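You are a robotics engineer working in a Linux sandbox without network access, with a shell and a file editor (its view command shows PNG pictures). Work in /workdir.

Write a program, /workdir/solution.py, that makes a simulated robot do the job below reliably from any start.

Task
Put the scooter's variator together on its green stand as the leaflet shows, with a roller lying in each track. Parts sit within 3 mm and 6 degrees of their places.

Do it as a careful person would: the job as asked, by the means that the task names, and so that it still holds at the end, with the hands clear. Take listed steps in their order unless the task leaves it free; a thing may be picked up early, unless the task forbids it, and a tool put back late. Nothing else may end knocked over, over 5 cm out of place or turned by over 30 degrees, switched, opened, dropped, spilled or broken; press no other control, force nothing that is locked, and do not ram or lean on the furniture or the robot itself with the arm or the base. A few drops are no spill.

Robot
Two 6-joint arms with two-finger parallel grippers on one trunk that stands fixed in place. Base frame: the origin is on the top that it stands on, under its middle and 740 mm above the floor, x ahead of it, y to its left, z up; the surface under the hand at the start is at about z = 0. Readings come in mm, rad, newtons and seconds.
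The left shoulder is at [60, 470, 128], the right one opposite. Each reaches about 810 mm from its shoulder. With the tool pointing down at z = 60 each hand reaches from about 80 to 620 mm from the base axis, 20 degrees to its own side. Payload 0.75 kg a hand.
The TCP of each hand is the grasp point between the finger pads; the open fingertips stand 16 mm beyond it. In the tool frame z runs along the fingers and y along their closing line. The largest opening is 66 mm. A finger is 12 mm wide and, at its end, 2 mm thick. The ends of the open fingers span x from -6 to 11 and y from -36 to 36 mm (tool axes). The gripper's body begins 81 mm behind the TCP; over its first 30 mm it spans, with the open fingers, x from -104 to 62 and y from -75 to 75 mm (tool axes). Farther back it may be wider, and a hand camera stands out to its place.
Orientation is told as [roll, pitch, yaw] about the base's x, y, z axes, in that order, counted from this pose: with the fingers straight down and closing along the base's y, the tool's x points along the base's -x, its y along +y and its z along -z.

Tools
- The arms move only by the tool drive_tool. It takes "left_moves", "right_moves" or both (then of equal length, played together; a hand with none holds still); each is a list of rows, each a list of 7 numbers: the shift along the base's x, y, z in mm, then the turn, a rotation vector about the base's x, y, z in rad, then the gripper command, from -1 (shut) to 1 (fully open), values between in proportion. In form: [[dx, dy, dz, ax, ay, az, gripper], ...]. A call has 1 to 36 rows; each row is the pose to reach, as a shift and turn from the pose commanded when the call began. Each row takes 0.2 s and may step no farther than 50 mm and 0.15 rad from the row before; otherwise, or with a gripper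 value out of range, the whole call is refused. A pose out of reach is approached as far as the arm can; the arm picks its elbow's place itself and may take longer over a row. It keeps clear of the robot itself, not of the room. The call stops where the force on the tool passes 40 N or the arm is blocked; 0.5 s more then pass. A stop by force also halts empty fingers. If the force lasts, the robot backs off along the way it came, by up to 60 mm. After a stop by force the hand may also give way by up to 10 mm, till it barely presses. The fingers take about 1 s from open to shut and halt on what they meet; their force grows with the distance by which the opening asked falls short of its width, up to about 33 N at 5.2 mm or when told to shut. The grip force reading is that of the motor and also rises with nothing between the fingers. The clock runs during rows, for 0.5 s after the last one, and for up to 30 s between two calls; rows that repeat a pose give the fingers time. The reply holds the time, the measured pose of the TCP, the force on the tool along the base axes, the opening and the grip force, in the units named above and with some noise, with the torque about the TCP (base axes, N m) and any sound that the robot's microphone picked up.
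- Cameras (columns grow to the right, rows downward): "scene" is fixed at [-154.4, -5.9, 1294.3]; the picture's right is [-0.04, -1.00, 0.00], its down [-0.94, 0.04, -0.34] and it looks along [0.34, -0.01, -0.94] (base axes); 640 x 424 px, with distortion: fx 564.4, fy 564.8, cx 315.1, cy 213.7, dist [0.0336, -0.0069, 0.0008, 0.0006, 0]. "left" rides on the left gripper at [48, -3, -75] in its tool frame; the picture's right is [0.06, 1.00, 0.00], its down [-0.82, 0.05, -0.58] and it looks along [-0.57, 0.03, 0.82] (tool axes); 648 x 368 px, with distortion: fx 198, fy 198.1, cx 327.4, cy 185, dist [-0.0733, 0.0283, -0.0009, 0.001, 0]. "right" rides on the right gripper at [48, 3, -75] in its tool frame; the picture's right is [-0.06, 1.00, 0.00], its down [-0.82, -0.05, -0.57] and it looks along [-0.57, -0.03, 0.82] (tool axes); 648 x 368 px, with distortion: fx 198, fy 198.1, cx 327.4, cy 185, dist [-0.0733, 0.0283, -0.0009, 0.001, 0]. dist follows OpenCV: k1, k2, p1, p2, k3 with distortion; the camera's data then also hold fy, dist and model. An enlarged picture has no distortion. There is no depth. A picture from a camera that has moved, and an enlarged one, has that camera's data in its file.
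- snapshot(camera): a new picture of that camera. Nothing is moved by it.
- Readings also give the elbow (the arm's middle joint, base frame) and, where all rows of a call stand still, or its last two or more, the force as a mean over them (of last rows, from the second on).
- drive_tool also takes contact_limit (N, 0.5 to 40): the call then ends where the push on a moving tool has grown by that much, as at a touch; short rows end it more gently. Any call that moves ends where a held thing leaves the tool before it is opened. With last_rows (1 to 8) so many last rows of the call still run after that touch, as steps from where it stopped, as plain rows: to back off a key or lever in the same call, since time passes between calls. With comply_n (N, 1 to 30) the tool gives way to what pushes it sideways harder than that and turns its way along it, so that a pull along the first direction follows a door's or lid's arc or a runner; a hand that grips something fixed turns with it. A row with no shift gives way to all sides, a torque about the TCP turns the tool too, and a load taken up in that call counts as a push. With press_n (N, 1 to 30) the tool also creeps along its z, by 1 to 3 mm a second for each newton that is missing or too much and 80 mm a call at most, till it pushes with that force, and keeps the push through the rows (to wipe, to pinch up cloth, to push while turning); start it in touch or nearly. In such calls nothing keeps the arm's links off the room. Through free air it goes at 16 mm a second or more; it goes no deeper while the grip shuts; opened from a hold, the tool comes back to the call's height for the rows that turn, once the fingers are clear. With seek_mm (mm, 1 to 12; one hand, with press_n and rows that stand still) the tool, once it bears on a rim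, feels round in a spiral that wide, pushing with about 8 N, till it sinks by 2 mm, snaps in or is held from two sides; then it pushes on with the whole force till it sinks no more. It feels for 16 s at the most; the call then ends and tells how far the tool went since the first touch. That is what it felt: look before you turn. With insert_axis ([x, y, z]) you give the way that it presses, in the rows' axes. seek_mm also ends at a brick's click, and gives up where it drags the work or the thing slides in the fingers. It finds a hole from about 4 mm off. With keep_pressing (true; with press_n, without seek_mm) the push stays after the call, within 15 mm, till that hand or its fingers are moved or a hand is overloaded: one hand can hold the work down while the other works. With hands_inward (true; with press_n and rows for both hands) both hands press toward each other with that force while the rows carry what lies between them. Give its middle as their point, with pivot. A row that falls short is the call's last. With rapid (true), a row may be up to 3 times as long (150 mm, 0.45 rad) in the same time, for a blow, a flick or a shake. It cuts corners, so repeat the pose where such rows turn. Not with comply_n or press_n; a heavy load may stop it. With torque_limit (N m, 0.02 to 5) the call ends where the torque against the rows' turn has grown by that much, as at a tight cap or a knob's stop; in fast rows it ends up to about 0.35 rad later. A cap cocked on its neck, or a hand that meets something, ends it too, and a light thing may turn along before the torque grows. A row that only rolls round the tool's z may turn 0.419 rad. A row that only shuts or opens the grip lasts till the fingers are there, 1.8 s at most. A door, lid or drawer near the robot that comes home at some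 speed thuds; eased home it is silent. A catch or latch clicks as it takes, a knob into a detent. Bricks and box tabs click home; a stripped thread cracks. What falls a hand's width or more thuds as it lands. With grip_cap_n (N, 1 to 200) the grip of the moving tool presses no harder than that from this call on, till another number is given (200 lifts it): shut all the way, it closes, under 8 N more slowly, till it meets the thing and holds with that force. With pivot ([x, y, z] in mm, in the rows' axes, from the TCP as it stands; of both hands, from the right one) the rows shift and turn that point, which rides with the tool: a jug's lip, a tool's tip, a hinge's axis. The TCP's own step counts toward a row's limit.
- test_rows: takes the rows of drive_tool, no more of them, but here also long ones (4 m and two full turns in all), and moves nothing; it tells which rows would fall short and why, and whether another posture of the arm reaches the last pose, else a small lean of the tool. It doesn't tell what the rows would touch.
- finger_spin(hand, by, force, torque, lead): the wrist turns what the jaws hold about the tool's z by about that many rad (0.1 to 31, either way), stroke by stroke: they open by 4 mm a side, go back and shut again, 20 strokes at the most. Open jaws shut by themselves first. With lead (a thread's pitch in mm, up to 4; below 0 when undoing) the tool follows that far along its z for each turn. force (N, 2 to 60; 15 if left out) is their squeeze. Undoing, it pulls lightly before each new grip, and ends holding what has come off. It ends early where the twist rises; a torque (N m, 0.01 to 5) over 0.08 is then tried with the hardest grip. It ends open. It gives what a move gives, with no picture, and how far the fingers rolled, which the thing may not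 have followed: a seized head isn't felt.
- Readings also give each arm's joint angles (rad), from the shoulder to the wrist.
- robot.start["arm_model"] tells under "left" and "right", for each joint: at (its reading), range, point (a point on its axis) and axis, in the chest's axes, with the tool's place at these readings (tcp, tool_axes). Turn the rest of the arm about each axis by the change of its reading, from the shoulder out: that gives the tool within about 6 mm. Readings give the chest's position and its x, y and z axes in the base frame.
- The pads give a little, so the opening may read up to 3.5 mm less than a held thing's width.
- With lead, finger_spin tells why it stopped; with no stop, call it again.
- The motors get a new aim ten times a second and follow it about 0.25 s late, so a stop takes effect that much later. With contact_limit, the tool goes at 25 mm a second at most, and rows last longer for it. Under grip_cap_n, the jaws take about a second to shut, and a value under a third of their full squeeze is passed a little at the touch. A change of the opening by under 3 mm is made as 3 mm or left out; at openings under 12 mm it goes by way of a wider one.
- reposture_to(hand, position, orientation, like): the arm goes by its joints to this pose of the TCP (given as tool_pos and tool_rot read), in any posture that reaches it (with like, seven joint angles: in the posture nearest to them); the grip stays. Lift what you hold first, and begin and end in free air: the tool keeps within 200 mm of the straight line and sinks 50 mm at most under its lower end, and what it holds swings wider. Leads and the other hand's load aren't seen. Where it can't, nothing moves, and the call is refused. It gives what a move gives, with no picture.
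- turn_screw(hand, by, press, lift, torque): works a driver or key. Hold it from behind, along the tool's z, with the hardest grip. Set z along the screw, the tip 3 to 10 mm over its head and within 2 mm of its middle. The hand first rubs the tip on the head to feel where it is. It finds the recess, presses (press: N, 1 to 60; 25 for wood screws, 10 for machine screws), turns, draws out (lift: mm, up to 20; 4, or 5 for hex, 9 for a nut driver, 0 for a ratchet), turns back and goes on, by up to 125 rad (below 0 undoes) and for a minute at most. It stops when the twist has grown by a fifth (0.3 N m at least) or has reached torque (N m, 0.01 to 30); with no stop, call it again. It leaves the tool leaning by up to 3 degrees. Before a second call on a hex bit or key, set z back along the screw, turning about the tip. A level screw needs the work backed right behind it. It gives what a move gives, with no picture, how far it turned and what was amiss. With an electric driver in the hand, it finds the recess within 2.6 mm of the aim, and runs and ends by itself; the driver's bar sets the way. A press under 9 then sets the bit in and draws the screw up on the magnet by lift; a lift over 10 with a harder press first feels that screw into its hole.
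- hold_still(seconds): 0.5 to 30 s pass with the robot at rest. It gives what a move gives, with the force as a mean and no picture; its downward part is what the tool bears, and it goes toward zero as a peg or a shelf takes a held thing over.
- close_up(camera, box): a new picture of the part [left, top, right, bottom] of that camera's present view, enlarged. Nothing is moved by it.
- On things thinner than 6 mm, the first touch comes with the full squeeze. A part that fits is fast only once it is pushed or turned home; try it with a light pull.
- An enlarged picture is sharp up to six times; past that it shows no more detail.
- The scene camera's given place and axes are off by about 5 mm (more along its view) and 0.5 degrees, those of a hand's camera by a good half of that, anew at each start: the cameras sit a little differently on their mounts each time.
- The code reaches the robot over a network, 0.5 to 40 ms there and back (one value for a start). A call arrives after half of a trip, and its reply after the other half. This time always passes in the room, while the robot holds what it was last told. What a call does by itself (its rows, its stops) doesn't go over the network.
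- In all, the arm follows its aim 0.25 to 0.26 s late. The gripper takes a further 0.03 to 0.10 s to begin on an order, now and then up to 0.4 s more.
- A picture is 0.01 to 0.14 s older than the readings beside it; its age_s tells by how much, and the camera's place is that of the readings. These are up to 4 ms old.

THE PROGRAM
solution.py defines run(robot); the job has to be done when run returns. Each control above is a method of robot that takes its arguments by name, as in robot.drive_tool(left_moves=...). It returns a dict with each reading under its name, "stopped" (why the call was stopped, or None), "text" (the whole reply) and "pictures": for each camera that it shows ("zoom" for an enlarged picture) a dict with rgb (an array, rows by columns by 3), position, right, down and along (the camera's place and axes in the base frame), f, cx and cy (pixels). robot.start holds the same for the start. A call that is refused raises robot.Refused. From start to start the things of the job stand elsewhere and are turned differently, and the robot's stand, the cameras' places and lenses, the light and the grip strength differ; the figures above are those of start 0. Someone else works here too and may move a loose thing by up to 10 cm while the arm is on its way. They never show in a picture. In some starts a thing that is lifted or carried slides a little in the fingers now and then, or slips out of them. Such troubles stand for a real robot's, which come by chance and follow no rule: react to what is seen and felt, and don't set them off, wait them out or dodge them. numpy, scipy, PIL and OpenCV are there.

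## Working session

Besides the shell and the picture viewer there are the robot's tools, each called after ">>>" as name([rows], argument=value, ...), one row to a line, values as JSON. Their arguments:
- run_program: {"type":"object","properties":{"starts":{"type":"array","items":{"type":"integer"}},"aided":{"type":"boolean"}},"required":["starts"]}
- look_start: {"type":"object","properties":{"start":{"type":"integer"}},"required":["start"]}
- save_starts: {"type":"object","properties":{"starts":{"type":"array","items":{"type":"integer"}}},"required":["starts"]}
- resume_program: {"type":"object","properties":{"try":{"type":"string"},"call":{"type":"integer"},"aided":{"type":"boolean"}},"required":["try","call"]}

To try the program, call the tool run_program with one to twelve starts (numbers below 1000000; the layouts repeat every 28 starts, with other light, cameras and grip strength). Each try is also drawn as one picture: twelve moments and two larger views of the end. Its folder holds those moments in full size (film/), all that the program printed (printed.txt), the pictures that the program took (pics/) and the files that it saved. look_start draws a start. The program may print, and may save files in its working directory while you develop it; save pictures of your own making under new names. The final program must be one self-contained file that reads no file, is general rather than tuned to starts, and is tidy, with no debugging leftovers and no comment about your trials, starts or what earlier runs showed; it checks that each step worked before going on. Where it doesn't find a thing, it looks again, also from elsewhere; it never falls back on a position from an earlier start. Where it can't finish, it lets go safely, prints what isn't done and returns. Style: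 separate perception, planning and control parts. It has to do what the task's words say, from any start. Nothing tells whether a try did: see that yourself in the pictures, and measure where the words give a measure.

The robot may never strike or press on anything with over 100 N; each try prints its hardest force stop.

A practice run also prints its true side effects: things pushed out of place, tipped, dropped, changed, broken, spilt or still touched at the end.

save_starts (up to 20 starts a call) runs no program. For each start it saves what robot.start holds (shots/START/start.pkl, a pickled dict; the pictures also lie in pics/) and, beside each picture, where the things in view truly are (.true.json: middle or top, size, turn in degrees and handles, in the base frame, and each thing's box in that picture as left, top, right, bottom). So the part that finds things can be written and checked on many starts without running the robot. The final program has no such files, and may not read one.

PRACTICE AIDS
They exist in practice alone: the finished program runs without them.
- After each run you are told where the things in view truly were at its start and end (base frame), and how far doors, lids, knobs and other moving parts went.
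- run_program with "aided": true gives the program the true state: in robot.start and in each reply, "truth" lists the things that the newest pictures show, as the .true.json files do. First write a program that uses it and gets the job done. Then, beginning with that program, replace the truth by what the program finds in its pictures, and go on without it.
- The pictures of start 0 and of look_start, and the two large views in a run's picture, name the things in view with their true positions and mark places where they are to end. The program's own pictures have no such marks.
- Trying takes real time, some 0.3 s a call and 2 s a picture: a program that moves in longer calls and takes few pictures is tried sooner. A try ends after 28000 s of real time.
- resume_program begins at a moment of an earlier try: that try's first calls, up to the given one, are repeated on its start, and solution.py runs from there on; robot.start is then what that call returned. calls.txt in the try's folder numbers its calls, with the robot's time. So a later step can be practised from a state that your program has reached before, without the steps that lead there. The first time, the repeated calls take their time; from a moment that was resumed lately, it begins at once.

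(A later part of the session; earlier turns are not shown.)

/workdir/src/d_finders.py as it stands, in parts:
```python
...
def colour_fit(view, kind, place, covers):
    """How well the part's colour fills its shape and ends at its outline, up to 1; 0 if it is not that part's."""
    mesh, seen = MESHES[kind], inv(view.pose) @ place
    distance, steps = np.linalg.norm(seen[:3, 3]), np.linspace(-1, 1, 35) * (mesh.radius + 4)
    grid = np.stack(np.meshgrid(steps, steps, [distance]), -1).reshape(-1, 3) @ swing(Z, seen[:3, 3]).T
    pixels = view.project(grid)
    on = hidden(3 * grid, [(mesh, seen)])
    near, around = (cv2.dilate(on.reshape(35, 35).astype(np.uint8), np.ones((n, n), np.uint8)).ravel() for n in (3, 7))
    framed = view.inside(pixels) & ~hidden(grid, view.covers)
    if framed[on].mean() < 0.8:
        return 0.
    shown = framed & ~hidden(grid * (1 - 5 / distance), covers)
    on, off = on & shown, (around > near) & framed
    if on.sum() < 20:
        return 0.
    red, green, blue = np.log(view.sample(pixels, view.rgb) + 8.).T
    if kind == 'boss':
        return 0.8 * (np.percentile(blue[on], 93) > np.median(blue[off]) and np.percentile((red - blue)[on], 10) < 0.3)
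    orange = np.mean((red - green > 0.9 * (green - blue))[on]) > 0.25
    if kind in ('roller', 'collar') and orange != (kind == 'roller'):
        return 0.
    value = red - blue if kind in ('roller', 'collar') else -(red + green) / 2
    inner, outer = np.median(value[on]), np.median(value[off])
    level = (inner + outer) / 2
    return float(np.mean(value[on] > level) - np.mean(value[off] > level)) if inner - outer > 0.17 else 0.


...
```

```bash
cd /workdir && cat dev/lib.py dev/build.py dev/tail.py dev/replay.py dev/t_rerec.py dev/t_plan.py
```

```text
import glob as _g
for _f in sorted(_g.glob('/workdir/src/*.py')):
    exec(compile(open(_f).read(),_f,'exec'),globals())
import pickle,json,glob,time
np.set_printoptions(precision=2,suppress=True,linewidth=200)
def overlay(view,bodies,covers=(),scale=1,gamma=0.7,cols=((0,0,255),(255,255,0),(255,0,255),(0,255,0),(0,255,255)),text=None):
    im=((view.rgb[...,::-1]/255.)**gamma*255).astype(np.uint8)
    im=cv2.resize(im,None,fx=scale,fy=scale,interpolation=cv2.INTER_CUBIC)
    for k,(m,T) in enumerate(bodies):
        P,_=edge_samples(view,m,T,[b for j,b in enumerate(bodies) if j!=k]+list(covers),count=300)
        if not len(P): continue
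        for u in (view.project(apply(T,P))+.5)*scale-.5:
            cv2.circle(im,tuple(int(x) for x in np.round(u*8)),6 if scale>1 else 3,cols[k%len(cols)],-1,cv2.LINE_AA,3)
    if text: cv2.putText(im,text,(3,im.shape[0]-6),0,.5,(0,255,255),1)
    return im
from mont import mont
def truth(k):
    out=[]
    for f in sorted(glob.glob(f'/workdir/shots/{k%28}/pics/*.true.json')):
        for x in json.load(open(f))['things']:
            if not any(y['name']==x['name'] and y['centre']==x['centre'] for y in out): out.append(x)
    return out
import glob,sys
src='\n\n'.join(open(f).read().rstrip('\n')+'\n' for f in sorted(glob.glob('/workdir/src/*.py')))
if 'final' not in sys.argv: src+=open('/workdir/dev/tail.py').read()
for a in sys.argv[1:]:
    if a.endswith('.py'): src+=open(a).read()
open('/workdir/solution.py','w').write(src); compile(src,'solution.py','exec'); print(src.count('\n'),'lines')


# ================= DEV TAIL =================
import time as _t, pickle as _p, traceback as _tb, sys as _sys
np.set_printoptions(precision=2, suppress=True, linewidth=220)
_LOG = {'t0': _t.time(), 'n': 0, 'time': 0, 'rec': []}
def _log(*a):
    with open('log.txt', 'a') as f: f.write('%3d %5.0f ' % (_LOG['n'], _LOG['time']) + ' '.join(str(x) for x in a) + '\n')
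class _Spy:
    def __init__(s, r): s._r = r; s.start = r.start; s.Refused = r.Refused
    def __getattr__(s, n):
        f = getattr(s._r, n)
        def g(**k):
            _LOG['n'] += 1
            r = f(**k)
            _LOG['time'] = r.get('time_s', _LOG['time']); _LOG['last'] = r
            if r.get('stopped'): _log('STOPPED', r['stopped'])
            if n == 'test_rows' and 'every row is in reach' not in r['text']: _log('test_rows', r['text'][:300].replace('\n', ' | '), list(r))
            snd = [l for l in r.get('text', '').split('\n') if 'sound' in l.lower() or 'heard' in l.lower()]
            if snd: _log('SOUND', snd)
            return r
        return g
def _vw(v): return dict(n=v.n, pose=v.pose, f=v.f, centre=v.centre, dist=v.dist, width=v.width, hic=v.covers[0][1])
def _wrap(owner, name, after):
    f = getattr(owner, name) if isinstance(owner, type) else owner[name]
    def g(*a, **k):
        r = f(*a, **k); after(r, *a, **k); return r
    setattr(owner, name, g) if isinstance(owner, type) else owner.__setitem__(name, g)
def _d(a): return np.degrees(a)
def _parts(o): return [(next((k for k, m in MESHES.items() if m is b[0]), 'pulley'), b[1]) for b in o]
def _look(v, arm, *a): v.n = _LOG['n']; v.width = arm.width
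_wrap(Arm, 'look', _look)
def _rec(r, v, kind, spot, others=(), known=None):
    _LOG['rec'].append(dict(op='rec', view=_vw(v), kind=kind, spot=spot, known=known, out=r and r.pose, others=_parts(others)))
    _log('rec', kind, spot.round(), '->', None if r is None else (str(r.pose[:3, 3]) + ' z' + str(r.pose[:3, 2]) + ' yaw %.0f' % _d(heading(r.pose[:, 0]))), 'fit %.2f %d col %.2f' % _LOG['fit'])
_wrap(globals(), 'recognise', _rec)
_wrap(globals(), 'is_part', lambda r, c, fit: _LOG.__setitem__('fit', (fit.score, fit.count, c) if fit else (0, 0, 0)))
def _held(r, v, kind, hand, exp):
    _LOG['rec'].append(dict(op='held', view=_vw(v), kind=kind, hand=hand, exp=exp, out=None if r is None else hand @ r))
    _log('held', kind, None if r is None else (str(r[:3, 3]) + ' d' + str(r[:3, 3] - exp[:3, 3]) + ' turn' + str(_d(rotvec(r @ inv(exp))))), 'w', v.width, 'best %.2f' % max(_LOG['m'][-(2 if kind == 'roller' else 6):]))
_wrap(globals(), 'find_held', _held)
_wrap(globals(), 'match', lambda r, *a, **k: (_LOG.setdefault('m', []).append(r.score), _LOG.__setitem__('mf', r)))
def _seated(r, v, seat, others):
    f = _LOG['mf']; _LOG['rec'].append(dict(op='seat', view=_vw(v), kind=seat.kind, seat=seat.pose, out=f.pose if r is None else r, ok=r is not None, others=_parts(others)))
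    p = f.pose if r is None else r
    _log('seat', seat.kind, r is not None, pose_step(inv(seat.pose) @ p)[3:], _d(rotvec(inv(seat.pose) @ p)), 'best %.2f n %d' % (max(_LOG['m'][-2:]), f.count))
_wrap(globals(), 'find_seated', _seated)
def _leaf(r, v): _LOG['rec'].append(dict(op='leaf', view=_vw(v), out=r)); _log('leaflet', None if r is None else (r[:2, 3], _d(rotvec(r))[2]))
_wrap(globals(), 'find_leaflet', _leaf)
_wrap(globals(), 'find_fingers', lambda r, *a: _log('fingers %.2f' % r.score, inv(r.pose)[:3, 3]))
def _sight(r, job, arm, v, fit):
    _LOG['rec'].append(dict(op='sight', view=_vw(v), kind='pulley', out=fit.pose))
    res = job.calibration.misfit(*job.calibration.sightings[-1])[0] * Calibration.NOISE if r else None
    _log('sight', arm.side, r, '%.2f %d' % (fit.score, fit.count), 'miss', apply(fit.pose, [0, 0, 60]) - [0, 0, 60], _d(rotvec(fit.pose)), 'left', None if res is None else res[3:])
_wrap(Job, 'take_sighting', _sight)
def _plan(r, job, part, seat):
    p = r[0]; _log('PLAN', part.kind, p.arm.side, 'lean %.0f open %.0f cost %.2f' % (_d(p.grasp.lean), p.grasp.opening, p.grasp.cost), 'tips', p.grasp.hand[:3, 3], 'spot', p.spot, 'way', len(r[1]))
_wrap(Job, 'choose_plan', _plan)
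_wrap(Arm, 'come_down', lambda r, arm, *g: _log(' down', arm.hand()[:3, 3] - g[-1][:3, 3], 'bias', (arm.bias * 1000).round(1)))
_wrap(Arm, 'align', lambda r, arm, g, p, tol: _log(' align', apply(arm.hand(), p) - apply(g, p), _d(rotvec(arm.hand() @ inv(g)))))
_wrap(Arm, 'lower', lambda r, arm, g, p=(0, 0, 0): _log(' lower', apply(arm.hand(), p) - apply(g, p), 'tips z %.1f' % arm.hand()[2, 3], 'F', _LOG['last'][arm.side + '_force']))
_wrap(Arm, 'grip', lambda r, arm, o: _log(' grip %.1f -> %.1f' % (o, arm.width)))
_print = print
def print(*a): _log('PRINT', *a); _print(*a)
_run = run
def run(robot):
    try: _run(_Spy(robot))
    except Exception: _log(_tb.format_exc()); _print(_tb.format_exc()[-700:])
    _p.dump(_LOG['rec'], open('rec.pkl', 'wb')); _log('END real %.0f' % (_t.time() - _LOG['t0']))
from lib import *
import sys,os
def load(run):
    R=pickle.load(open(f'/workdir/runs/{run}/rec.pkl','rb'))
    for r in R: r['run']=run
    return R
import functools
@functools.lru_cache(None)
def pics(run):
    calls=[int(l.split()[0]) for l in open(f'/workdir/runs/{run}/calls.txt') if l.split()[-1] in('close_up','snapshot')]
    fs=sorted((f for f in glob.glob(f'/workdir/runs/{run}/pics/*.png') if not os.path.basename(f).startswith('000')),key=lambda f:int(os.path.basename(f).split('_')[0]))
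    assert len(fs)==len(calls),(len(fs),len(calls))
    return dict(zip(calls,fs))
def view_of(r):
    d=r['view']; f=pics(r['run'])[d['n']]
    P=d['pose']; v=View(dict(rgb=cv2.imread(f)[...,::-1].copy(),f=d['f'][0],fy=d['f'][1],cx=d['centre'][0],cy=d['centre'][1],dist=d['dist'],position=P[:3,3],right=P[:3,0],down=P[:3,1],along=P[:3,2]))
    v.covers=[(finger_mesh(d['width']),d['hic'])]; return v
def M(kind): return PULLEY if kind=='pulley' else MESHES[kind]
def others_of(r): return [(M(k),T) for k,T in r.get('others',[])]
def draw(r,v=None,out='same',text=''):
    v=v or view_of(r); out=r['out'] if isinstance(out,str) else out
    b=[(M(r['kind']),inv(v.pose)@out)] if out is not None and 'kind' in r else []
    im=overlay(v,b,v.covers+[(m,inv(v.pose)@T) for m,T in others_of(r)],text=f"{r['run']} {r['view']['n']} {r['op']} {r.get('kind')} {text}")
    if 'spot' in r: cv2.drawMarker(im,tuple(int(x) for x in v.pixels_of(r['spot'])),(255,0,255),cv2.MARKER_CROSS,10)
    return im
if __name__=='__main__':
    ims=[]
    for a in sys.argv[1:]:
        run,ns=a.split(':'); R=load(run)
        for n in map(int,ns.split(',')):
            rs=[r for r in R if r['view']['n']==n]; r=next((r for r in rs if r['out'] is not None),rs[0]); ims.append(draw(r))
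    mont(ims,'/tmp/a.png',3,scale=0.8)
from replay import *
import lib
KN={'pulley boss':'boss','roller weight':'roller','slide piece':'slide','thrust collar':'collar','ramp plate':'plate'}
last={}
_ip=lib.is_part
def ip(c,f): last['c'],last['f']=c,f; return _ip(c,f)
lib.is_part=ip
ims=[]; quiet='-q' in sys.argv
for run in [a for a in sys.argv[1:] if a[0]!='-']:
    k=int(run.split('start')[1]); tr=truth(k); C=np.array([x for x in tr if x['name']=='variator pulley'][0]['centre'])*[1,1,0]
    tr=[(KN[x['name']],np.array(x['centre'])-C) for x in tr if x['name'] in KN]
    for r in load(run):
        if r['op']!='rec': continue
        v=view_of(r); t=time.time(); p=recognise(v,r['kind'],r['spot'],others_of(r),r['known']); t=time.time()-t
        d=min(np.linalg.norm((c-r['spot'])[:2]) for kk,c in tr if kk==r['kind']); exp=d<(25 if r['kind'] in('boss','plate') else 13) or r['known'] is not None
        f=last['f']; s=f"{run} {r['view']['n']} {r['kind']} {'H' if r['known'] is not None else ' '} exp {int(exp)} got {int(p is not None)} sc {f.score if f else 0:.2f} n {f.count if f else 0} col {last['c']:.2f} t {t:.1f}"
        if exp!=(p is not None): s+=' <<<<'; ims.append(draw(r,v,f.pose if f else None,'%.2f %.2f'%(f.score if f else 0,last['c'])))
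        if exp!=(p is not None) or (not quiet and (exp or last['c']>0)): print(s,'' if p is None else p.pose[:3,3])
if ims: mont(ims[:15],'/tmp/a.png',3,scale=0.7)
from lib import *
import sys
KN={'pulley boss':'boss','roller weight':'roller','slide piece':'slide','thrust collar':'collar','ramp plate':'plate'}
def parts_of(k):
    tr=truth(k); C=np.array([x for x in tr if x['name']=='variator pulley'][0]['centre'])*[1,1,0]; out=[]
    for x in tr:
        if x['name'] not in KN: continue
        kind=KN[x['name']]; c=np.array(x['centre'],float)-C; yaw=np.radians(x['yaw']); h=x['foot_top_z']
        if kind=='roller': R=np.eye(3) if h[1]-h[0]<15 else rot_z(yaw+np.pi/2)@ON_SIDE
        elif kind=='plate': R=np.eye(3); c[2]=17
        elif x['tilt']>45: R=rot_z(np.random.rand()*6.28 if kind=='slide' else 0)@ON_SIDE
        else: R=rot_z(yaw)
        out.append(Part(kind,pose(R,c)))
    return C,out
def leaf(k,C):
    lf=[x for x in truth(k) if x['name']=='leaflet']
    return pose(rot_z(np.radians(lf[0]['yaw']+90)),np.array(lf[0]['centre'])*[1,1,0]-C)@shift(-96.5) if lf else shift(185,-20)
class Fake:
    def __init__(s,k): s.start=pickle.load(open(f'/workdir/shots/{k}/start.pkl','rb'))
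if __name__=='__main__':
  for k in map(int,sys.argv[1:]):
    C,parts=parts_of(k); job=Job(Fake(k)); cal=job.calibration; cal.rough_base=shift(*-C); cal.adopt(cal.errors); job.loose=parts; job.leaflet=leaf(k,C)
    for a in job.arms: a.q=a.joints_for(a.rest()); a.width=20
    s=f'{k}:'; t=time.time()
    for idx,seat in enumerate(SEATS):
        for n in range(5):
            c=[p for p in job.loose if p.kind==seat.kind]
            if not c: s+=' NONE'; break
            part=min(c,key=lambda p: np.linalg.norm((p.pose[:3,3]-job.arms[0].shoulder())[:2])); job.workplace=part.pose[:3,3]
            pl=Planner(job.arms,job.terrain(part),part); plan=next(pl.plans(seat),None)
            if plan is None: s+=f' FAIL({part.kind}{(part.pose[:3,3]+C).round()})'; job.forget(part); break
            a=plan.arm; g=plan.grasp
            for b in job.arms:
                if b is not a: b.q=b.joints_for(b.rest())
            try:
                w=job.way(a,raised(g.hand,HOVER+12),g.opening); job.forget(part); a.q=a.joints_for(raised(g.hand,HOVER+10))
                job.held=Part(part.kind,inv(g.hand)@part.pose)
                w2=job.way(a,raised(plan.release,seat.entry+19 if plan.spot is None else 22),g.width)
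            except Trouble as e: s+=f' NOWAY({part.kind},{job.held is None})'; job.forget(part); w=w2=[]
            a.q=a.joints_for(raised(plan.release,39)); held=inv(g.hand)@part.pose; job.held=None
            s+=f" {part.kind[0] if plan.spot is None else a.side[0].upper()}{'%+.0f'%np.degrees(g.lean) if g.lean else ''}{'n'*int(g.opening-g.width<8)}{'*'*(len(w)>3)}{'^'*(len(w2)>3)}"
            if plan.spot is None: job.seated[idx]=Part(seat.kind,seat.pose); break
            job.loose.append(Part(part.kind,plan.release@held))
    print(s,'| %.0fs'%(time.time()-t),flush=True)
```

```bash
cd /workdir && python - <<'E'
import re
p='src/d_finders.py'; s=open(p).read()
s=s.replace("""    on, off = on & shown, (around > near) & framed
    if on.sum() < 20:
        return 0.
""","""    if shown[on].mean() < (0.7 if kind == 'boss' else 0.25):
        return 0.
    on, off = on & shown, (around > near) & framed
""")
open(p,'w').write(s)
E
OMP_NUM_THREADS=1 python dev/t_rerec.py 013_start0 013_start3 -q; python dev/build.py
```

```text
013_start0 23 roller   exp 1 got 0 sc 0.75 n 188 col 0.00 t 0.2 <<<< 
013_start0 30 plate   exp 1 got 0 sc 0.60 n 393 col 0.00 t 0.2 <<<< 
013_start0 63 boss H exp 1 got 0 sc 0.47 n 79 col 0.00 t 0.3 <<<< 
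013_start0 68 boss H exp 1 got 0 sc 0.38 n 235 col 0.00 t 0.4 <<<< 
013_start3 22 roller   exp 1 got 0 sc 0.41 n 146 col 0.00 t 0.1 <<<< 
013_start3 28 boss   exp 1 got 0 sc 0.77 n 165 col 0.00 t 0.1 <<<< 
013_start3 68 roller H exp 1 got 0 sc 0.58 n 598 col 0.00 t 0.3 <<<< 
013_start3 75 roller   exp 0 got 1 sc 0.72 n 425 col 1.00 t 0.2 <<<< [-145.26 -145.75    7.5 ]
013_start3 167 roller H exp 1 got 0 sc 0.38 n 1021 col 0.00 t 0.3 <<<< 
1643 lines
```

>>> run_program(starts=[3,0,4])

```text
start 3: the program ran to its end; ended at 810 s after 578 calls; force stops 0; side effects: none; picture: runs/014_start3/film.png
truly, at the start (base frame, mm): pulley boss middle [149.0, -111.0, 19.0], turned -71.0 degrees; roller weight middle [282.0, -313.0, 18.0], turned 131.0 degrees; roller weight middle [190.0, -1.0, 9.0], turned -121.0 degrees; roller weight middle [284.0, 82.0, 18.0], turned -153.0 degrees; roller weight middle [226.0, -121.0, 18.0], turned -137.0 degrees; roller weight middle [223.0, -228.0, 18.0], turned 148.0 degrees; roller weight middle [207.0, 85.0, 18.0], turned -60.0 degrees; slide piece middle [440.0, -68.0, 17.0], turned -167.0 degrees; slide piece middle [455.0, 84.0, 17.0], turned 25.0 degrees; slide piece middle [362.0, 99.0, 17.0], turned 42.0 degrees; ramp plate middle [310.0, -395.0, 23.0], turned -90.0 degrees; thrust collar middle [445.0, -103.0, 13.0], turned -6.0 degrees; variator pulley middle [325.0, -180.0, 47.0], turned -90.0 degrees; variator job board middle [340.0, -180.0, 15.0], turned -90.0 degrees; leaflet middle [619.0, -142.0, 133.0], turned -88.0 degrees
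truly, at the end (base frame, mm): pulley boss middle [324.0, -181.0, 44.0], turned -100.0 degrees; roller weight middle [349.0, -181.0, 54.0], turned 179.0 degrees; roller weight middle [299.0, -181.0, 54.0], turned 179.0 degrees; roller weight middle [337.0, -203.0, 54.0], turned -61.0 degrees; roller weight middle [312.0, -159.0, 54.0], turned -61.0 degrees; roller weight middle [337.0, -159.0, 54.0], turned -121.0 degrees; roller weight middle [312.0, -203.0, 54.0], turned -121.0 degrees; slide piece middle [355.0, -163.0, 62.0], turned 30.0 degrees; slide piece middle [156.0, -20.0, 8.0], turned 71.0 degrees; slide piece middle [294.0, -162.0, 62.0], turned 150.0 degrees; ramp plate middle [310.0, -395.0, 23.0], turned -90.0 degrees; thrust collar middle [445.0, -103.0, 13.0], turned -6.0 degrees; variator pulley middle [324.0, -181.0, 47.0], turned -91.0 degrees; variator job board middle [340.0, -180.0, 15.0], turned -90.0 degrees; yellow cloth middle [304.0, -678.0, 20.0], its own corners [[371.0, -580.0, 1.0], [299.0, -641.0, 1.0], [166.0, -679.0, 1.0], [406.0, -753.0, 1.0]], 32% lying open; leaflet middle [619.0, -142.0, 133.0], turned -88.0 degrees
Setback: the slide does not go in
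Not done: the slide could not be seated

start 0: the program ran to its end; ended at 290 s after 317 calls; force stops 0; side effects: none; picture: runs/014_start0/film.png
truly, at the start (base frame, mm): pulley boss middle [300.0, -215.0, 28.0], turned -115.0 degrees; roller weight middle [125.0, -47.0, 9.0], turned -105.0 degrees; roller weight middle [213.0, -59.0, 18.0], turned 28.0 degrees; roller weight middle [228.0, 179.0, 18.0], turned -172.0 degrees; roller weight middle [268.0, 127.0, 18.0], turned 58.0 degrees; roller weight middle [210.0, -126.0, 18.0], turned 79.0 degrees; roller weight middle [331.0, 175.0, 18.0], turned -84.0 degrees; slide piece middle [363.0, 54.0, 17.0], turned -132.0 degrees; slide piece middle [498.0, 144.0, 8.0], turned 158.0 degrees; slide piece middle [460.0, 137.0, 17.0], turned -14.0 degrees; ramp plate middle [310.0, -295.0, 23.0], turned -90.0 degrees; thrust collar middle [453.0, -13.0, 13.0], turned -127.0 degrees; variator pulley middle [325.0, -80.0, 47.0], turned -90.0 degrees; variator job board middle [340.0, -80.0, 15.0], turned -90.0 degrees; leaflet middle [619.0, -114.0, 133.0], turned -92.0 degrees
truly, at the end (base frame, mm): pulley boss middle [325.0, -80.0, 44.0], turned -115.0 degrees; roller weight middle [337.0, -58.0, 54.0], turned -120.0 degrees; roller weight middle [312.0, -58.0, 54.0], turned 120.0 degrees; roller weight middle [228.0, -7.0, 18.0], turned 169.0 degrees; roller weight middle [300.0, -80.0, 54.0], turned 0.0 degrees; roller weight middle [350.0, -80.0, 54.0], turned 0.0 degrees; roller weight middle [331.0, 175.0, 18.0], turned -84.0 degrees; slide piece middle [363.0, 54.0, 17.0], turned -132.0 degrees; slide piece middle [498.0, 144.0, 8.0], turned 158.0 degrees; slide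 piece middle [460.0, 137.0, 17.0], turned -14.0 degrees; ramp plate middle [310.0, -295.0, 23.0], turned -90.0 degrees; thrust collar middle [453.0, -13.0, 13.0], turned -127.0 degrees; yellow cloth middle [304.0, -577.0, 20.0], its own corners [[372.0, -480.0, 1.0], [299.0, -541.0, 1.0], [166.0, -579.0, 1.0], [406.0, -653.0, 1.0]], 32% lying open; variator pulley middle [325.0, -80.0, 47.0], turned -90.0 degrees; variator job board middle [340.0, -80.0, 15.0], turned -90.0 degrees
Setback: a roller is not where it was
Setback: there is no way to take a roller
Setback: there is no way to take a roller
Setback: there is no way to take a roller
Setback: there is no way to take a roller
Setback: there is no way to take a roller
Not done: there is no way to take a roller

start 4: the program ran to its end; ended at 54 s after 51 calls; force stops 0; side effects: none; picture: runs/014_start4/film.png
truly, at the start (base frame, mm): pulley boss middle [160.0, -240.0, 19.0], turned 133.0 degrees; roller weight middle [217.0, -319.0, 18.0], turned -115.0 degrees; roller weight middle [158.0, 5.0, 9.0], turned 89.0 degrees; roller weight middle [235.0, 107.0, 18.0], turned -48.0 degrees; roller weight middle [155.0, 51.0, 9.0], turned -112.0 degrees; roller weight middle [110.0, -177.0, 9.0], turned -31.0 degrees; roller weight middle [347.0, 97.0, 18.0], turned -168.0 degrees; slide piece middle [436.0, -140.0, 17.0], turned 82.0 degrees; slide piece middle [458.0, 64.0, 17.0], turned 40.0 degrees; slide piece middle [361.0, 70.0, 17.0], turned -15.0 degrees; ramp plate middle [310.0, -395.0, 23.0], turned -90.0 degrees; thrust collar middle [434.0, -365.0, 13.0], turned -117.0 degrees; variator pulley middle [325.0, -180.0, 47.0], turned -90.0 degrees; variator job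 board middle [340.0, -180.0, 15.0], turned -90.0 degrees; leaflet middle [605.0, -207.0, 133.0], turned -89.0 degrees
truly, at the end (base frame, mm): pulley boss middle [160.0, -240.0, 19.0], turned 133.0 degrees; roller weight middle [217.0, -319.0, 18.0], turned -115.0 degrees; roller weight middle [158.0, 5.0, 9.0], turned 89.0 degrees; roller weight middle [235.0, 107.0, 18.0], turned -48.0 degrees; roller weight middle [155.0, 51.0, 9.0], turned -112.0 degrees; roller weight middle [110.0, -177.0, 9.0], turned -31.0 degrees; roller weight middle [347.0, 97.0, 18.0], turned -168.0 degrees; slide piece middle [436.0, -140.0, 17.0], turned 82.0 degrees; slide piece middle [458.0, 64.0, 17.0], turned 40.0 degrees; slide piece middle [361.0, 70.0, 17.0], turned -15.0 degrees; ramp plate middle [310.0, -395.0, 23.0], turned -90.0 degrees; thrust collar middle [434.0, -365.0, 13.0], turned -117.0 degrees; variator pulley middle [325.0, -180.0, 47.0], turned -90.0 degrees; variator job board middle [340.0, -180.0, 15.0], turned -90.0 degrees; yellow cloth middle [304.0, -677.0, 20.0], its own corners [[372.0, -580.0, 1.0], [300.0, -641.0, 1.0], [166.0, -679.0, 1.0], [406.0, -753.0, 1.0]], 32% lying open; leaflet middle [605.0, -207.0, 133.0], turned -89.0 degrees
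Setback: there is no way to take a boss
Setback: there is no way to take a boss
Setback: there is no way to take a boss
Setback: there is no way to take a boss
Setback: there is no way to take a boss
Not done: a pose is out of the left arm's reach
```

```bash
cd /workdir && cut -c1-200 runs/014_start4/log.txt; echo; cut -c1-200 runs/014_start0/log.txt | head -70;  cut -c1-200 runs/014_start0/log.txt | tail -50
```

```text
  4     3 sight right True 0.68 775 miss [ 340.78 -176.36   -1.06] [-1.16 -3.62  1.41] left [ 0.01 -0.    0.02]
  6     6 sight right True 0.83 654 miss [-3.4  -1.92  1.45] [-0.26  0.06  0.17] left [ 0.01  0.04 -0.12]
  7     6 fingers 0.99 [ 45.73   1.11 -91.26]
  9    10 sight right True 0.80 723 miss [ 0.09 -0.27  0.6 ] [ 0.29  0.4  -0.13] left [ 0.01  0.02 -0.47]
 11    17 sight right True 0.80 749 miss [-0.2  -0.21  0.35] [ 0.32  0.16 -0.03] left [ 0.08 -0.01 -0.2 ]
 14    23 rec plate [ 32. 250.  20.] -> None fit 0.19 807 col 0.00
 14    23 rec boss [ 32. 250.  20.] -> None fit 0.36 283 col 0.00
 15    23 rec plate [-100.  290.   20.] -> None fit 0.18 839 col 0.00
 15    23 rec boss [-100.  290.   20.] -> None fit 0.36 278 col 0.00
 16    23 rec plate [128. 238.  20.] -> None fit 0.15 696 col 0.00
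 16    23 rec boss [128. 238.  20.] -> None fit 0.48 161 col 0.00
 17    23 rec roller [ 20. 281.  14.] -> [ 23.65 278.99  15.28] z[-0.22  0.98  0.04] yaw 169 fit 0.77 384 col 0.99
 18    23 rec roller [-87. 289.  14.] -> [-89.23 287.96  17.77] z[0.76 0.65 0.03] yaw 34 fit 0.64 333 col 0.98
 19    23 rec roller [-171.  226.   14.] -> [-170.73  232.47    6.96] z[ 0.93 -0.36 -0.04] yaw -166 fit 0.69 361 col 0.91
 20    23 rec roller [-165.  179.   14.] -> [-166.35  184.92    8.81] z[ 1.   -0.01 -0.02] yaw 167 fit 0.60 354 col 0.95
 21    23 rec slide [131. 241.  14.] -> [134.22 244.36  16.29] z[ 0.   -0.01  1.  ] yaw 40 fit 0.86 243 col 0.94
 22    23 rec slide [ 36. 246.  14.] -> [ 37.14 250.5   16.36] z[-0.02 -0.01  1.  ] yaw -16 fit 0.83 277 col 0.71
 23    23 rec slide [-103.  299.   14.] -> None fit 0.73 99 col 0.00
 23    23 rec boss [-103.  299.   14.] -> None fit 0.36 338 col 0.00
 24    23 rec slide [-74. 198.  14.] -> None fit 0.42 192 col 0.00
 24    23 rec boss [-74. 198.  14.] -> None fit 0.16 356 col 0.00
 25    23 rec slide [192. 188.  14.] -> None fit 0.35 176 col 0.00
 25    23 rec boss [192. 188.  14.] -> None fit 0.46 269 col 0.80
 26    23 rec boss [192.  87.  30.] -> [191.85  91.01  10.34] z[-0.04  1.    0.02] yaw 94 fit 0.57 231 col 0.80
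 29    30 rec plate [-166.  -60.   20.] -> None fit 0.21 626 col 0.00
 30    30 rec plate [106.  36.  20.] -> None fit 0.15 634 col 0.00
 31    30 rec roller [-210.    0.   14.] -> [-216.48    2.92    9.67] z[0.52 0.86 0.01] yaw 67 fit 0.75 312 col 0.99
 32    30 rec roller [-175.  -60.   14.] -> None fit 0.39 360 col 0.00
 33    30 rec collar [-175.  -60.   14.] -> None fit 0.26 307 col 0.00
 34    30 rec slide [114.  42.  14.] -> [110.23  40.14  16.3 ] z[-0.01 -0.01  1.  ] yaw 82 fit 0.74 270 col 0.97
 37    33 rec plate [-241. -258.   20.] -> None fit 0.16 322 col 0.00
 38    33 rec plate [ -17. -214.   20.] -> [ -17.67 -215.12   17.44] z[-0.03 -0.02  1.  ] yaw 0 fit 0.79 654 col 0.92
 39    33 rec roller [-115. -141.   14.] -> [-111.59 -138.99   17.27] z[-0.9   0.43  0.04] yaw 142 fit 0.67 381 col 0.98
 40    33 rec collar [ 115. -185.   14.] -> [ 106.21 -184.85   13.1 ] z[0. 0. 1.] yaw 6 fit 0.78 469 col 0.94
 43    42 sight left True 0.77 626 miss [ 0.21 -9.98  7.22] [-1.88 -0.09 -0.84] left [-0.   -0.02  0.02]
 44    42 fingers 0.93 [ 38.83  -2.52 -87.33]
 46    44 sight left True 0.82 534 miss [ 4.06  1.65 -2.51] [0.13 0.1  0.26] left [-0.11 -0.    0.12]
 46    44 PRINT Setback: there is no way to take a boss
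 47    46 PRINT Setback: there is no way to take a boss
 48    47 PRINT Setback: there is no way to take a boss
 49    48 PRINT Setback: there is no way to take a boss
 50    50 PRINT Setback: there is no way to take a boss
 50    50 PRINT Not done: a pose is out of the left arm's reach
 51    54 END real 87

  4     2 sight right True 0.72 766 miss [323.04 -79.18   1.66] [-0.14 -0.75  3.48] left [ 0. -0. -0.]
  6     6 sight right True 0.85 656 miss [ 2.03 -3.4  -0.27] [-0.53 -0.85 -0.59] left [ 0.    0.03 -0.05]
  7     6 fingers 0.97 [ 42.15   0.9  -87.52]
  9    10 sight right True 0.80 729 miss [ 0.29 -1.16  0.59] [-0.34  0.9   0.02] left [-0.12 -0.03 -0.25]
 11    17 sight right True 0.81 744 miss [0.55 0.68 0.69] [-0.11  0.53 -0.07] left [-0.08 -0.19 -0.39]
 14    23 rec plate [ 38. 131.  20.] -> None fit 0.13 834 col 0.00
 14    23 rec boss [ 38. 131.  20.] -> None fit 0.33 267 col 0.00
 15    23 rec plate [-114.    3.   20.] -> None fit 0.23 649 col 0.00
 15    23 rec boss [-114.    3.   20.] -> None fit 0.45 188 col 0.00
 16    23 rec roller [-60. 207.  14.] -> [-57.2  207.39  17.48] z[-0.86  0.51  0.02] yaw 147 fit 0.62 345 col 0.97
 17    23 rec roller [  8. 254.  14.] -> [  5.75 254.87  18.43] z[ 0.99  0.13 -0.01] yaw 177 fit 0.63 299 col 0.94
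 18    23 rec roller [-94. 266.  14.] -> [-96.85 259.48  17.56] z[-0.13  0.99  0.01] yaw 96 fit 0.70 389 col 0.98
 19    23 rec roller [-200.   28.   14.] -> [-199.65   32.82    9.38] z[-0.97  0.25 -0.01] yaw -33 fit 0.75 378 col 0.91
 20    23 rec roller [-117.   21.   14.] -> [-109.88   22.53   17.9 ] z[ 0.88  0.47 -0.07] yaw -153 fit 0.69 356 col 0.74
 21    23 rec roller [136.  72.  14.] -> None fit 0.39 405 col 0.00
 21    23 rec boss [136.  72.  14.] -> None fit 0.25 315 col 0.00
 22    23 rec roller [120.  63.  14.] -> None fit 0.47 320 col 0.00
 22    23 rec boss [120.  63.  14.] -> None fit 0.29 349 col 0.00
 23    23 rec roller [-117.  -38.   14.] -> None fit 0.65 220 col 0.00
 23    23 rec boss [-117.  -38.   14.] -> None fit 0.54 53 col 0.00
 24    23 rec collar [136.  71.  14.] -> [128.07  67.45  14.16] z[-0.01  0.    1.  ] yaw -4 fit 0.82 437 col 0.96
 25    23 rec boss [-118.  -38.   14.] -> None fit 0.53 51 col 0.00
 26    23 rec slide [ 39. 137.  14.] -> [ 38.44 135.2   16.52] z[-0.01 -0.01  1.  ] yaw -132 fit 0.86 297 col 0.90
 27    23 rec slide [-75. 138.  14.] -> None fit 0.36 189 col 0.00
 27    23 rec boss [-75. 138.  14.] -> None fit 0.17 344 col 0.00
 28    23 rec boss [195.  48.  30.] -> None fit 0.37 289 col 0.00
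 31    29 rec plate [ -19. -199.   20.] -> None fit 0.60 392 col 0.00
 31    29 rec boss [ -19. -199.   20.] -> None fit 0.36 186 col 0.00
 32    29 rec roller [-118.  -48.   14.] -> [-117.69  -42.53   10.13] z[-0.98  0.18  0.02] yaw 174 fit 0.65 373 col 0.90
 33    29 rec slide [ -21. -133.   14.] -> None fit 0.45 205 col 0.68
 33    29 rec boss [ -21. -133.   14.] -> [ -25.14 -134.45   29.11] z[-0. -0.  1.] yaw -4 fit 0.82 521 col 0.80
 34    29 rec slide [  -9. -214.   14.] -> None fit 0.41 152 col 0.00
 35    29 rec slide [ 182. -215.   14.] -> None fit 0.34 160 col 0.00
 36    29 rec slide [ -39. -198.   14.] -> None fit 0.54 236 col 0.00
 39    34 rec plate [-232. -357.   20.] -> None fit 0.15 362 col 0.00
 40    34 rec plate [ -24. -221.   20.] -> [ -14.46 -213.98   18.4 ] z[-0.01  0.01  1.  ] yaw 120 fit 0.76 863 col 0.81
 41    34 rec slide [-203. -371.   14.] -> None fit 0.38 171 col 0.00
 44    42 sight left True 0.79 613 miss [ 1.59 -2.91  5.76] [-1.09 -0.1   1.15] left [ 0. -0.  0.]
 45    42 fingers 0.95 [ 39.85  -4.08 -84.86]
 47    44 sight left True 0.82 524 miss [ 5.02  2.6  -2.43] [0.39 0.28 0.11] left [-0.2  -0.05 -0.05]
 49    46 leaflet (array([201., -34.]), np.float64(-3.2000000000000015))
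 51    46 rec slide [171. 224.  14.] -> [174.25 223.19   7.44] z[-0.01 -0.    1.  ] yaw 157 fit 0.83 269 col 0.95
 52    46 rec slide [132. 217.  14.] -> [136.1  216.42  16.68] z[-0.01 -0.01  1.  ] yaw -14 fit 0.86 263 col 0.98
 53    46 PLAN boss right lean 0 open 32 cost 0.09 tips [ -25.17 -134.46   40.61] spot None way 1
 55    56  down [ 1.85 -0.4  -0.72] bias [ 0.  -3.5  2.8  0.  -0.4  0. ]
 56    56 rec boss [ -25. -134.   29.] -> [ -24.33 -135.12   29.19] z[-0.  0.  1.] yaw -1 fit 0.86 806 col 0.80
 57    56 PLAN boss right lean 0 open 32 cost 0.01 tips [ -24.34 -135.09   40.69] spot None way 1
 58    58  align [ 0.11  0.45 -0.91] [ 0.22  0.19 -0.07]
 59    61  lower [-0.76 -0.96  0.42] tips z 41.1 F [0.4, -1.2, -0.8]
 60    62  grip 0.0 -> 19.9
 62    66  down [ 0.49 -0.91  0.4 ] bias [ 0.  -3.5  3.8 -0.5 -2.1  0.2]
 63    66 held boss [-0.73  0.16 11.93] d[-0.73  0.16  0.43] turn[-0.6  -0.03 -1.51] w 19.9 best 0.83
 64    66 sight right True 0.83 521 miss [0.06 0.25 0.1 ] [-0.28 -0.04 -0.01] left [-0.04 -0.08 -0.05]
 65    69  align [-0.41 -0.06  2.28] [ 0.61  0.64 -0.17]
 66    70  lower [-0.21 -0.    0.07] tips z 109.2 F [0.2, 2.5, -0.5]
 67    75  lower [-0.22  0.04  0.86] tips z 56.6 F [3.9, 4.5, 2.1]
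 68    76  grip 25.0 -> 25.0
 70    78 seat boss True [0.06 0.22 0.53] [-0.02 -0.24  0.5 ] best 0.94 n 474
 71    78 PLAN roller right lean 0 open 25 cost 0.11 tips [-117.63  -42.54   13.13] spot None way 2
 72    82  down [-0.49 -0.27  0.28] bias [ 0.  -2.   2.3 -1.3 -0.8 -1.5]
 73    82 rec roller [-118.  -43.   10.] -> [-115.62  -46.59   18.2 ] z[-0.98  0.2  -0.  ] yaw 72 fit 0.90 381 col 0.99
 74    82 PLAN roller right lean 0 open 25 cost 0.01 tips [-115.63  -46.59   21.2 ] spot None way 1
 75    85  down [ 0.62  0.2  -0.01] bias [ 0.  -2.9  3.6 -1.3 -1.3 -1.5]
 75    85  align [ 0.62  0.2  -0.01] [-0.02 -0.01  0.2 ]
 76    88  lower [ 0.28 -1.44  0.44] tips z 21.6 F [-0.8, -1.1, -1.2]
 77    88  grip 0.0 -> 12.8
 79    95  down [ 0.25  0.09 -0.8 ] bias [ 0.  -5.1  5.3 -1.3 -2.3 -1.5]
 80    95 held roller [-1.1  -0.    3.19] d[-1.1  -0.    0.19] turn[ 0.17 -0.01  0.15] w 12.8 best 0.96
 81    95 sight right True 0.83 475 miss [0.07 0.19 0.01] [-0.17  0.06 -0.03] left [-0.03 -0.07  0.01]
 85   103  align [-0.26 -0.33  2.32] [-0.18  0.32  0.  ]
269   274 test_rows right hand would fall short: row 14, 15, 16, 17, 18, 19, 20, 21, 22, 23, 24, 25, 26 (row 14: the arm would meet the other arm; short by 9.0 mm and 0.07 rad; no clear posture reache
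270   274 test_rows right hand would fall short: row 19, 20, 21, 22, 23, 24, 25, 26 (row 19: the arm would meet the other arm; short by 15.0 mm and 0.105 rad; no clear posture reaches the last pose fr
271   274 test_rows right hand would fall short: row 10, 11, 12, 13, 14 (row 10: the arm would meet the other arm; short by 4.0 mm and 0.0 rad; no clear posture reaches the last pose from here; it doe
272   274 test_rows right hand would fall short: row 13, 14, 15, 16, 17, 18, 19, 20, 21, 22, 23, 24, 25, 26 (row 13: the arm would meet the other arm; short by 10.0 mm and 0.07 rad; no clear posture r
273   274 test_rows right hand would fall short: row 7, 8, 9, 10, 11, 12, 13, 14 (row 7: the arm would meet the other arm; short by 21.0 mm and 0.017 rad; no clear posture reaches the last pose from h
274   274 test_rows right hand would fall short: row 8, 9, 10, 11, 12, 13, 14 (row 8: the arm would meet the other arm; short by 5.0 mm and 0.0 rad; no clear posture reaches the last pose from here; i
275   274 test_rows right hand would fall short: row 21, 22, 23, 24, 25, 26, 27 (row 21: the arm would meet the other arm; short by 9.0 mm and 0.07 rad; no clear posture reaches the last pose from her
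276   274 test_rows right hand would fall short: row 16, 17, 18, 19, 20, 21, 22, 23, 24, 25, 26 (row 16: the arm would meet the other arm; short by 14.0 mm and 0.105 rad; no clear posture reaches the 
277   274 test_rows right hand would fall short: row 12, 13, 14, 15, 16, 17, 18, 19, 20, 21, 22, 23, 24, 25, 26 (row 12: the arm would meet the other arm; short by 5.0 mm and 0.035 rad; another postur
278   274 test_rows right hand would fall short: row 10, 11, 12, 13, 14 (row 10: the arm would meet the other arm; short by 22.0 mm and 0.017 rad; no clear posture reaches the last pose from here; it 
279   274 test_rows right hand would fall short: row 7, 8, 9, 10, 11, 12, 13, 14 (row 7: the arm would meet the other arm; short by 35.0 mm and 0.052 rad; another posture of the arm reaches the last p
280   274 test_rows right hand would fall short: row 8, 9, 10, 11, 12, 13, 14 (row 8: the arm would meet the other arm; short by 40.0 mm and 0.017 rad; no clear posture reaches the last pose from here
281   274 test_rows right hand would fall short: row 14, 15, 16, 17, 18, 19, 20, 21, 22, 23, 24, 25, 26 (row 14: the arm would meet the other arm; short by 9.0 mm and 0.07 rad; no clear posture reache
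282   274 test_rows right hand would fall short: row 19, 20, 21, 22, 23, 24, 25, 26 (row 19: the arm would meet the other arm; short by 15.0 mm and 0.105 rad; no clear posture reaches the last pose fr
283   274 test_rows right hand would fall short: row 10, 11, 12, 13, 14 (row 10: the arm would meet the other arm; short by 4.0 mm and 0.0 rad; no clear posture reaches the last pose from here; it doe
284   274 test_rows right hand would fall short: row 6, 7, 8, 9, 10, 11, 12, 13, 14 (row 6: the arm would meet the other arm; short by 11.0 mm and 0.017 rad; another posture of the arm reaches the las
285   274 test_rows right hand would fall short: row 13, 14, 15, 16, 17, 18, 19, 20, 21, 22, 23, 24, 25, 26 (row 13: the arm would meet the other arm; short by 10.0 mm and 0.07 rad; no clear posture r
286   274 test_rows right hand would fall short: row 7, 8, 9, 10, 11, 12, 13, 14 (row 7: the arm would meet the other arm; short by 21.0 mm and 0.017 rad; no clear posture reaches the last pose from h
287   274 test_rows right hand would fall short: row 21, 22, 23, 24, 25, 26, 27 (row 21: the arm would meet the other arm; short by 9.0 mm and 0.07 rad; no clear posture reaches the last pose from her
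288   274 test_rows right hand would fall short: row 6, 7, 8, 9, 10, 11, 12, 13, 14 (row 6: the arm would meet the other arm; short by 17.0 mm and 0.035 rad; another posture of the arm reaches the las
289   274 test_rows right hand would fall short: row 12, 13, 14, 15, 16, 17, 18, 19, 20, 21, 22, 23, 24, 25, 26 (row 12: the arm would meet the other arm; short by 5.0 mm and 0.035 rad; another postur
289   274 PRINT Setback: there is no way to take a roller
291   280 test_rows right hand would fall short: row 8, 9, 10, 11, 12, 13, 14 (row 8: the arm would meet the other arm; short by 5.0 mm and 0.0 rad; no clear posture reaches the last pose from here; i
292   280 test_rows right hand would fall short: row 16, 17, 18, 19, 20, 21, 22, 23, 24, 25, 26 (row 16: the arm would meet the other arm; short by 14.0 mm and 0.105 rad; no clear posture reaches the 
293   280 test_rows right hand would fall short: row 10, 11, 12, 13, 14 (row 10: the arm would meet the other arm; short by 29.0 mm and 0.017 rad; no clear posture reaches the last pose from here; it 
294   280 test_rows right hand would fall short: row 8, 9, 10, 11, 12, 13, 14 (row 8: the arm would meet the other arm; short by 37.0 mm and 0.017 rad; no clear posture reaches the last pose from here
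295   280 test_rows right hand would fall short: row 14, 15, 16, 17, 18, 19, 20, 21, 22, 23, 24, 25, 26 (row 14: the arm would meet the other arm; short by 6.0 mm and 0.035 rad; no clear posture reach
296   280 test_rows right hand would fall short: row 19, 20, 21, 22, 23, 24, 25, 26 (row 19: the arm would meet the other arm; short by 14.0 mm and 0.105 rad; no clear posture reaches the last pose fr
297   280 test_rows right hand would fall short: row 11, 12, 13, 14 (row 11: the arm would meet the other arm; short by 37.0 mm and 0.035 rad; no clear posture reaches the last pose from here; it does
298   280 test_rows right hand would fall short: row 14, 15, 16, 17, 18, 19, 20, 21, 22, 23, 24, 25, 26 (row 14: the arm would meet the other arm; short by 18.0 mm and 0.122 rad; another posture of th
299   280 test_rows right hand would fall short: row 7, 8, 9, 10, 11, 12, 13, 14 (row 7: the arm would meet the other arm; short by 14.0 mm and 0.017 rad; another posture of the arm reaches the last p
300   280 test_rows right hand would fall short: row 8, 9, 10, 11, 12, 13, 14 (row 8: the arm would meet the other arm; short by 5.0 mm and 0.0 rad; no clear posture reaches the last pose from here; i
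301   280 test_rows right hand would fall short: row 21, 22, 23, 24, 25, 26, 27 (row 21: the arm would meet the other arm; short by 16.0 mm and 0.122 rad; no clear posture reaches the last pose from h
302   280 test_rows right hand would fall short: row 16, 17, 18, 19, 20, 21, 22, 23, 24, 25, 26 (row 16: the arm would meet the other arm; short by 14.0 mm and 0.105 rad; no clear posture reaches the 
303   280 test_rows right hand would fall short: row 13, 14, 15, 16, 17, 18, 19, 20, 21, 22, 23, 24, 25, 26 (row 13: the arm would meet the other arm; short by 15.0 mm and 0.105 rad; another posture o
304   280 test_rows right hand would fall short: row 10, 11, 12, 13, 14 (row 10: the arm would meet the other arm; short by 29.0 mm and 0.017 rad; no clear posture reaches the last pose from here; it 
305   280 test_rows right hand would fall short: row 7, 8, 9, 10, 11, 12, 13, 14 (row 7: the arm would meet the other arm; short by 28.0 mm and 0.035 rad; another posture of the arm reaches the last p
306   280 test_rows right hand would fall short: row 8, 9, 10, 11, 12, 13, 14 (row 8: the arm would meet the other arm; short by 37.0 mm and 0.017 rad; no clear posture reaches the last pose from here
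307   280 test_rows right hand would fall short: row 14, 15, 16, 17, 18, 19, 20, 21, 22, 23, 24, 25, 26 (row 14: the arm would meet the other arm; short by 6.0 mm and 0.035 rad; no clear posture reach
308   280 test_rows right hand would fall short: row 19, 20, 21, 22, 23, 24, 25, 26 (row 19: the arm would meet the other arm; short by 14.0 mm and 0.105 rad; no clear posture reaches the last pose fr
309   280 test_rows right hand would fall short: row 11, 12, 13, 14 (row 11: the arm would meet the other arm; short by 37.0 mm and 0.035 rad; no clear posture reaches the last pose from here; it does
310   280 test_rows right hand would fall short: row 6, 7, 8, 9, 10, 11, 12, 13, 14 (row 6: the arm would meet the other arm; short by 6.0 mm and 0.017 rad; another posture of the arm reaches the last
311   280 test_rows right hand would fall short: row 14, 15, 16, 17, 18, 19, 20, 21, 22, 23, 24, 25, 26 (row 14: the arm would meet the other arm; short by 18.0 mm and 0.122 rad; another posture of th
312   280 test_rows right hand would fall short: row 7, 8, 9, 10, 11, 12, 13, 14 (row 7: the arm would meet the other arm; short by 14.0 mm and 0.017 rad; another posture of the arm reaches the last p
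313   280 test_rows right hand would fall short: row 21, 22, 23, 24, 25, 26, 27 (row 21: the arm would meet the other arm; short by 16.0 mm and 0.122 rad; no clear posture reaches the last pose from h
314   280 test_rows right hand would fall short: row 6, 7, 8, 9, 10, 11, 12, 13, 14 (row 6: the arm would meet the other arm; short by 14.0 mm and 0.035 rad; another posture of the arm reaches the las
315   280 test_rows right hand would fall short: row 13, 14, 15, 16, 17, 18, 19, 20, 21, 22, 23, 24, 25, 26 (row 13: the arm would meet the other arm; short by 15.0 mm and 0.105 rad; another posture o
315   280 PRINT Setback: there is no way to take a roller
316   286 PRINT Not done: there is no way to take a roller
317   290 END real 569
```

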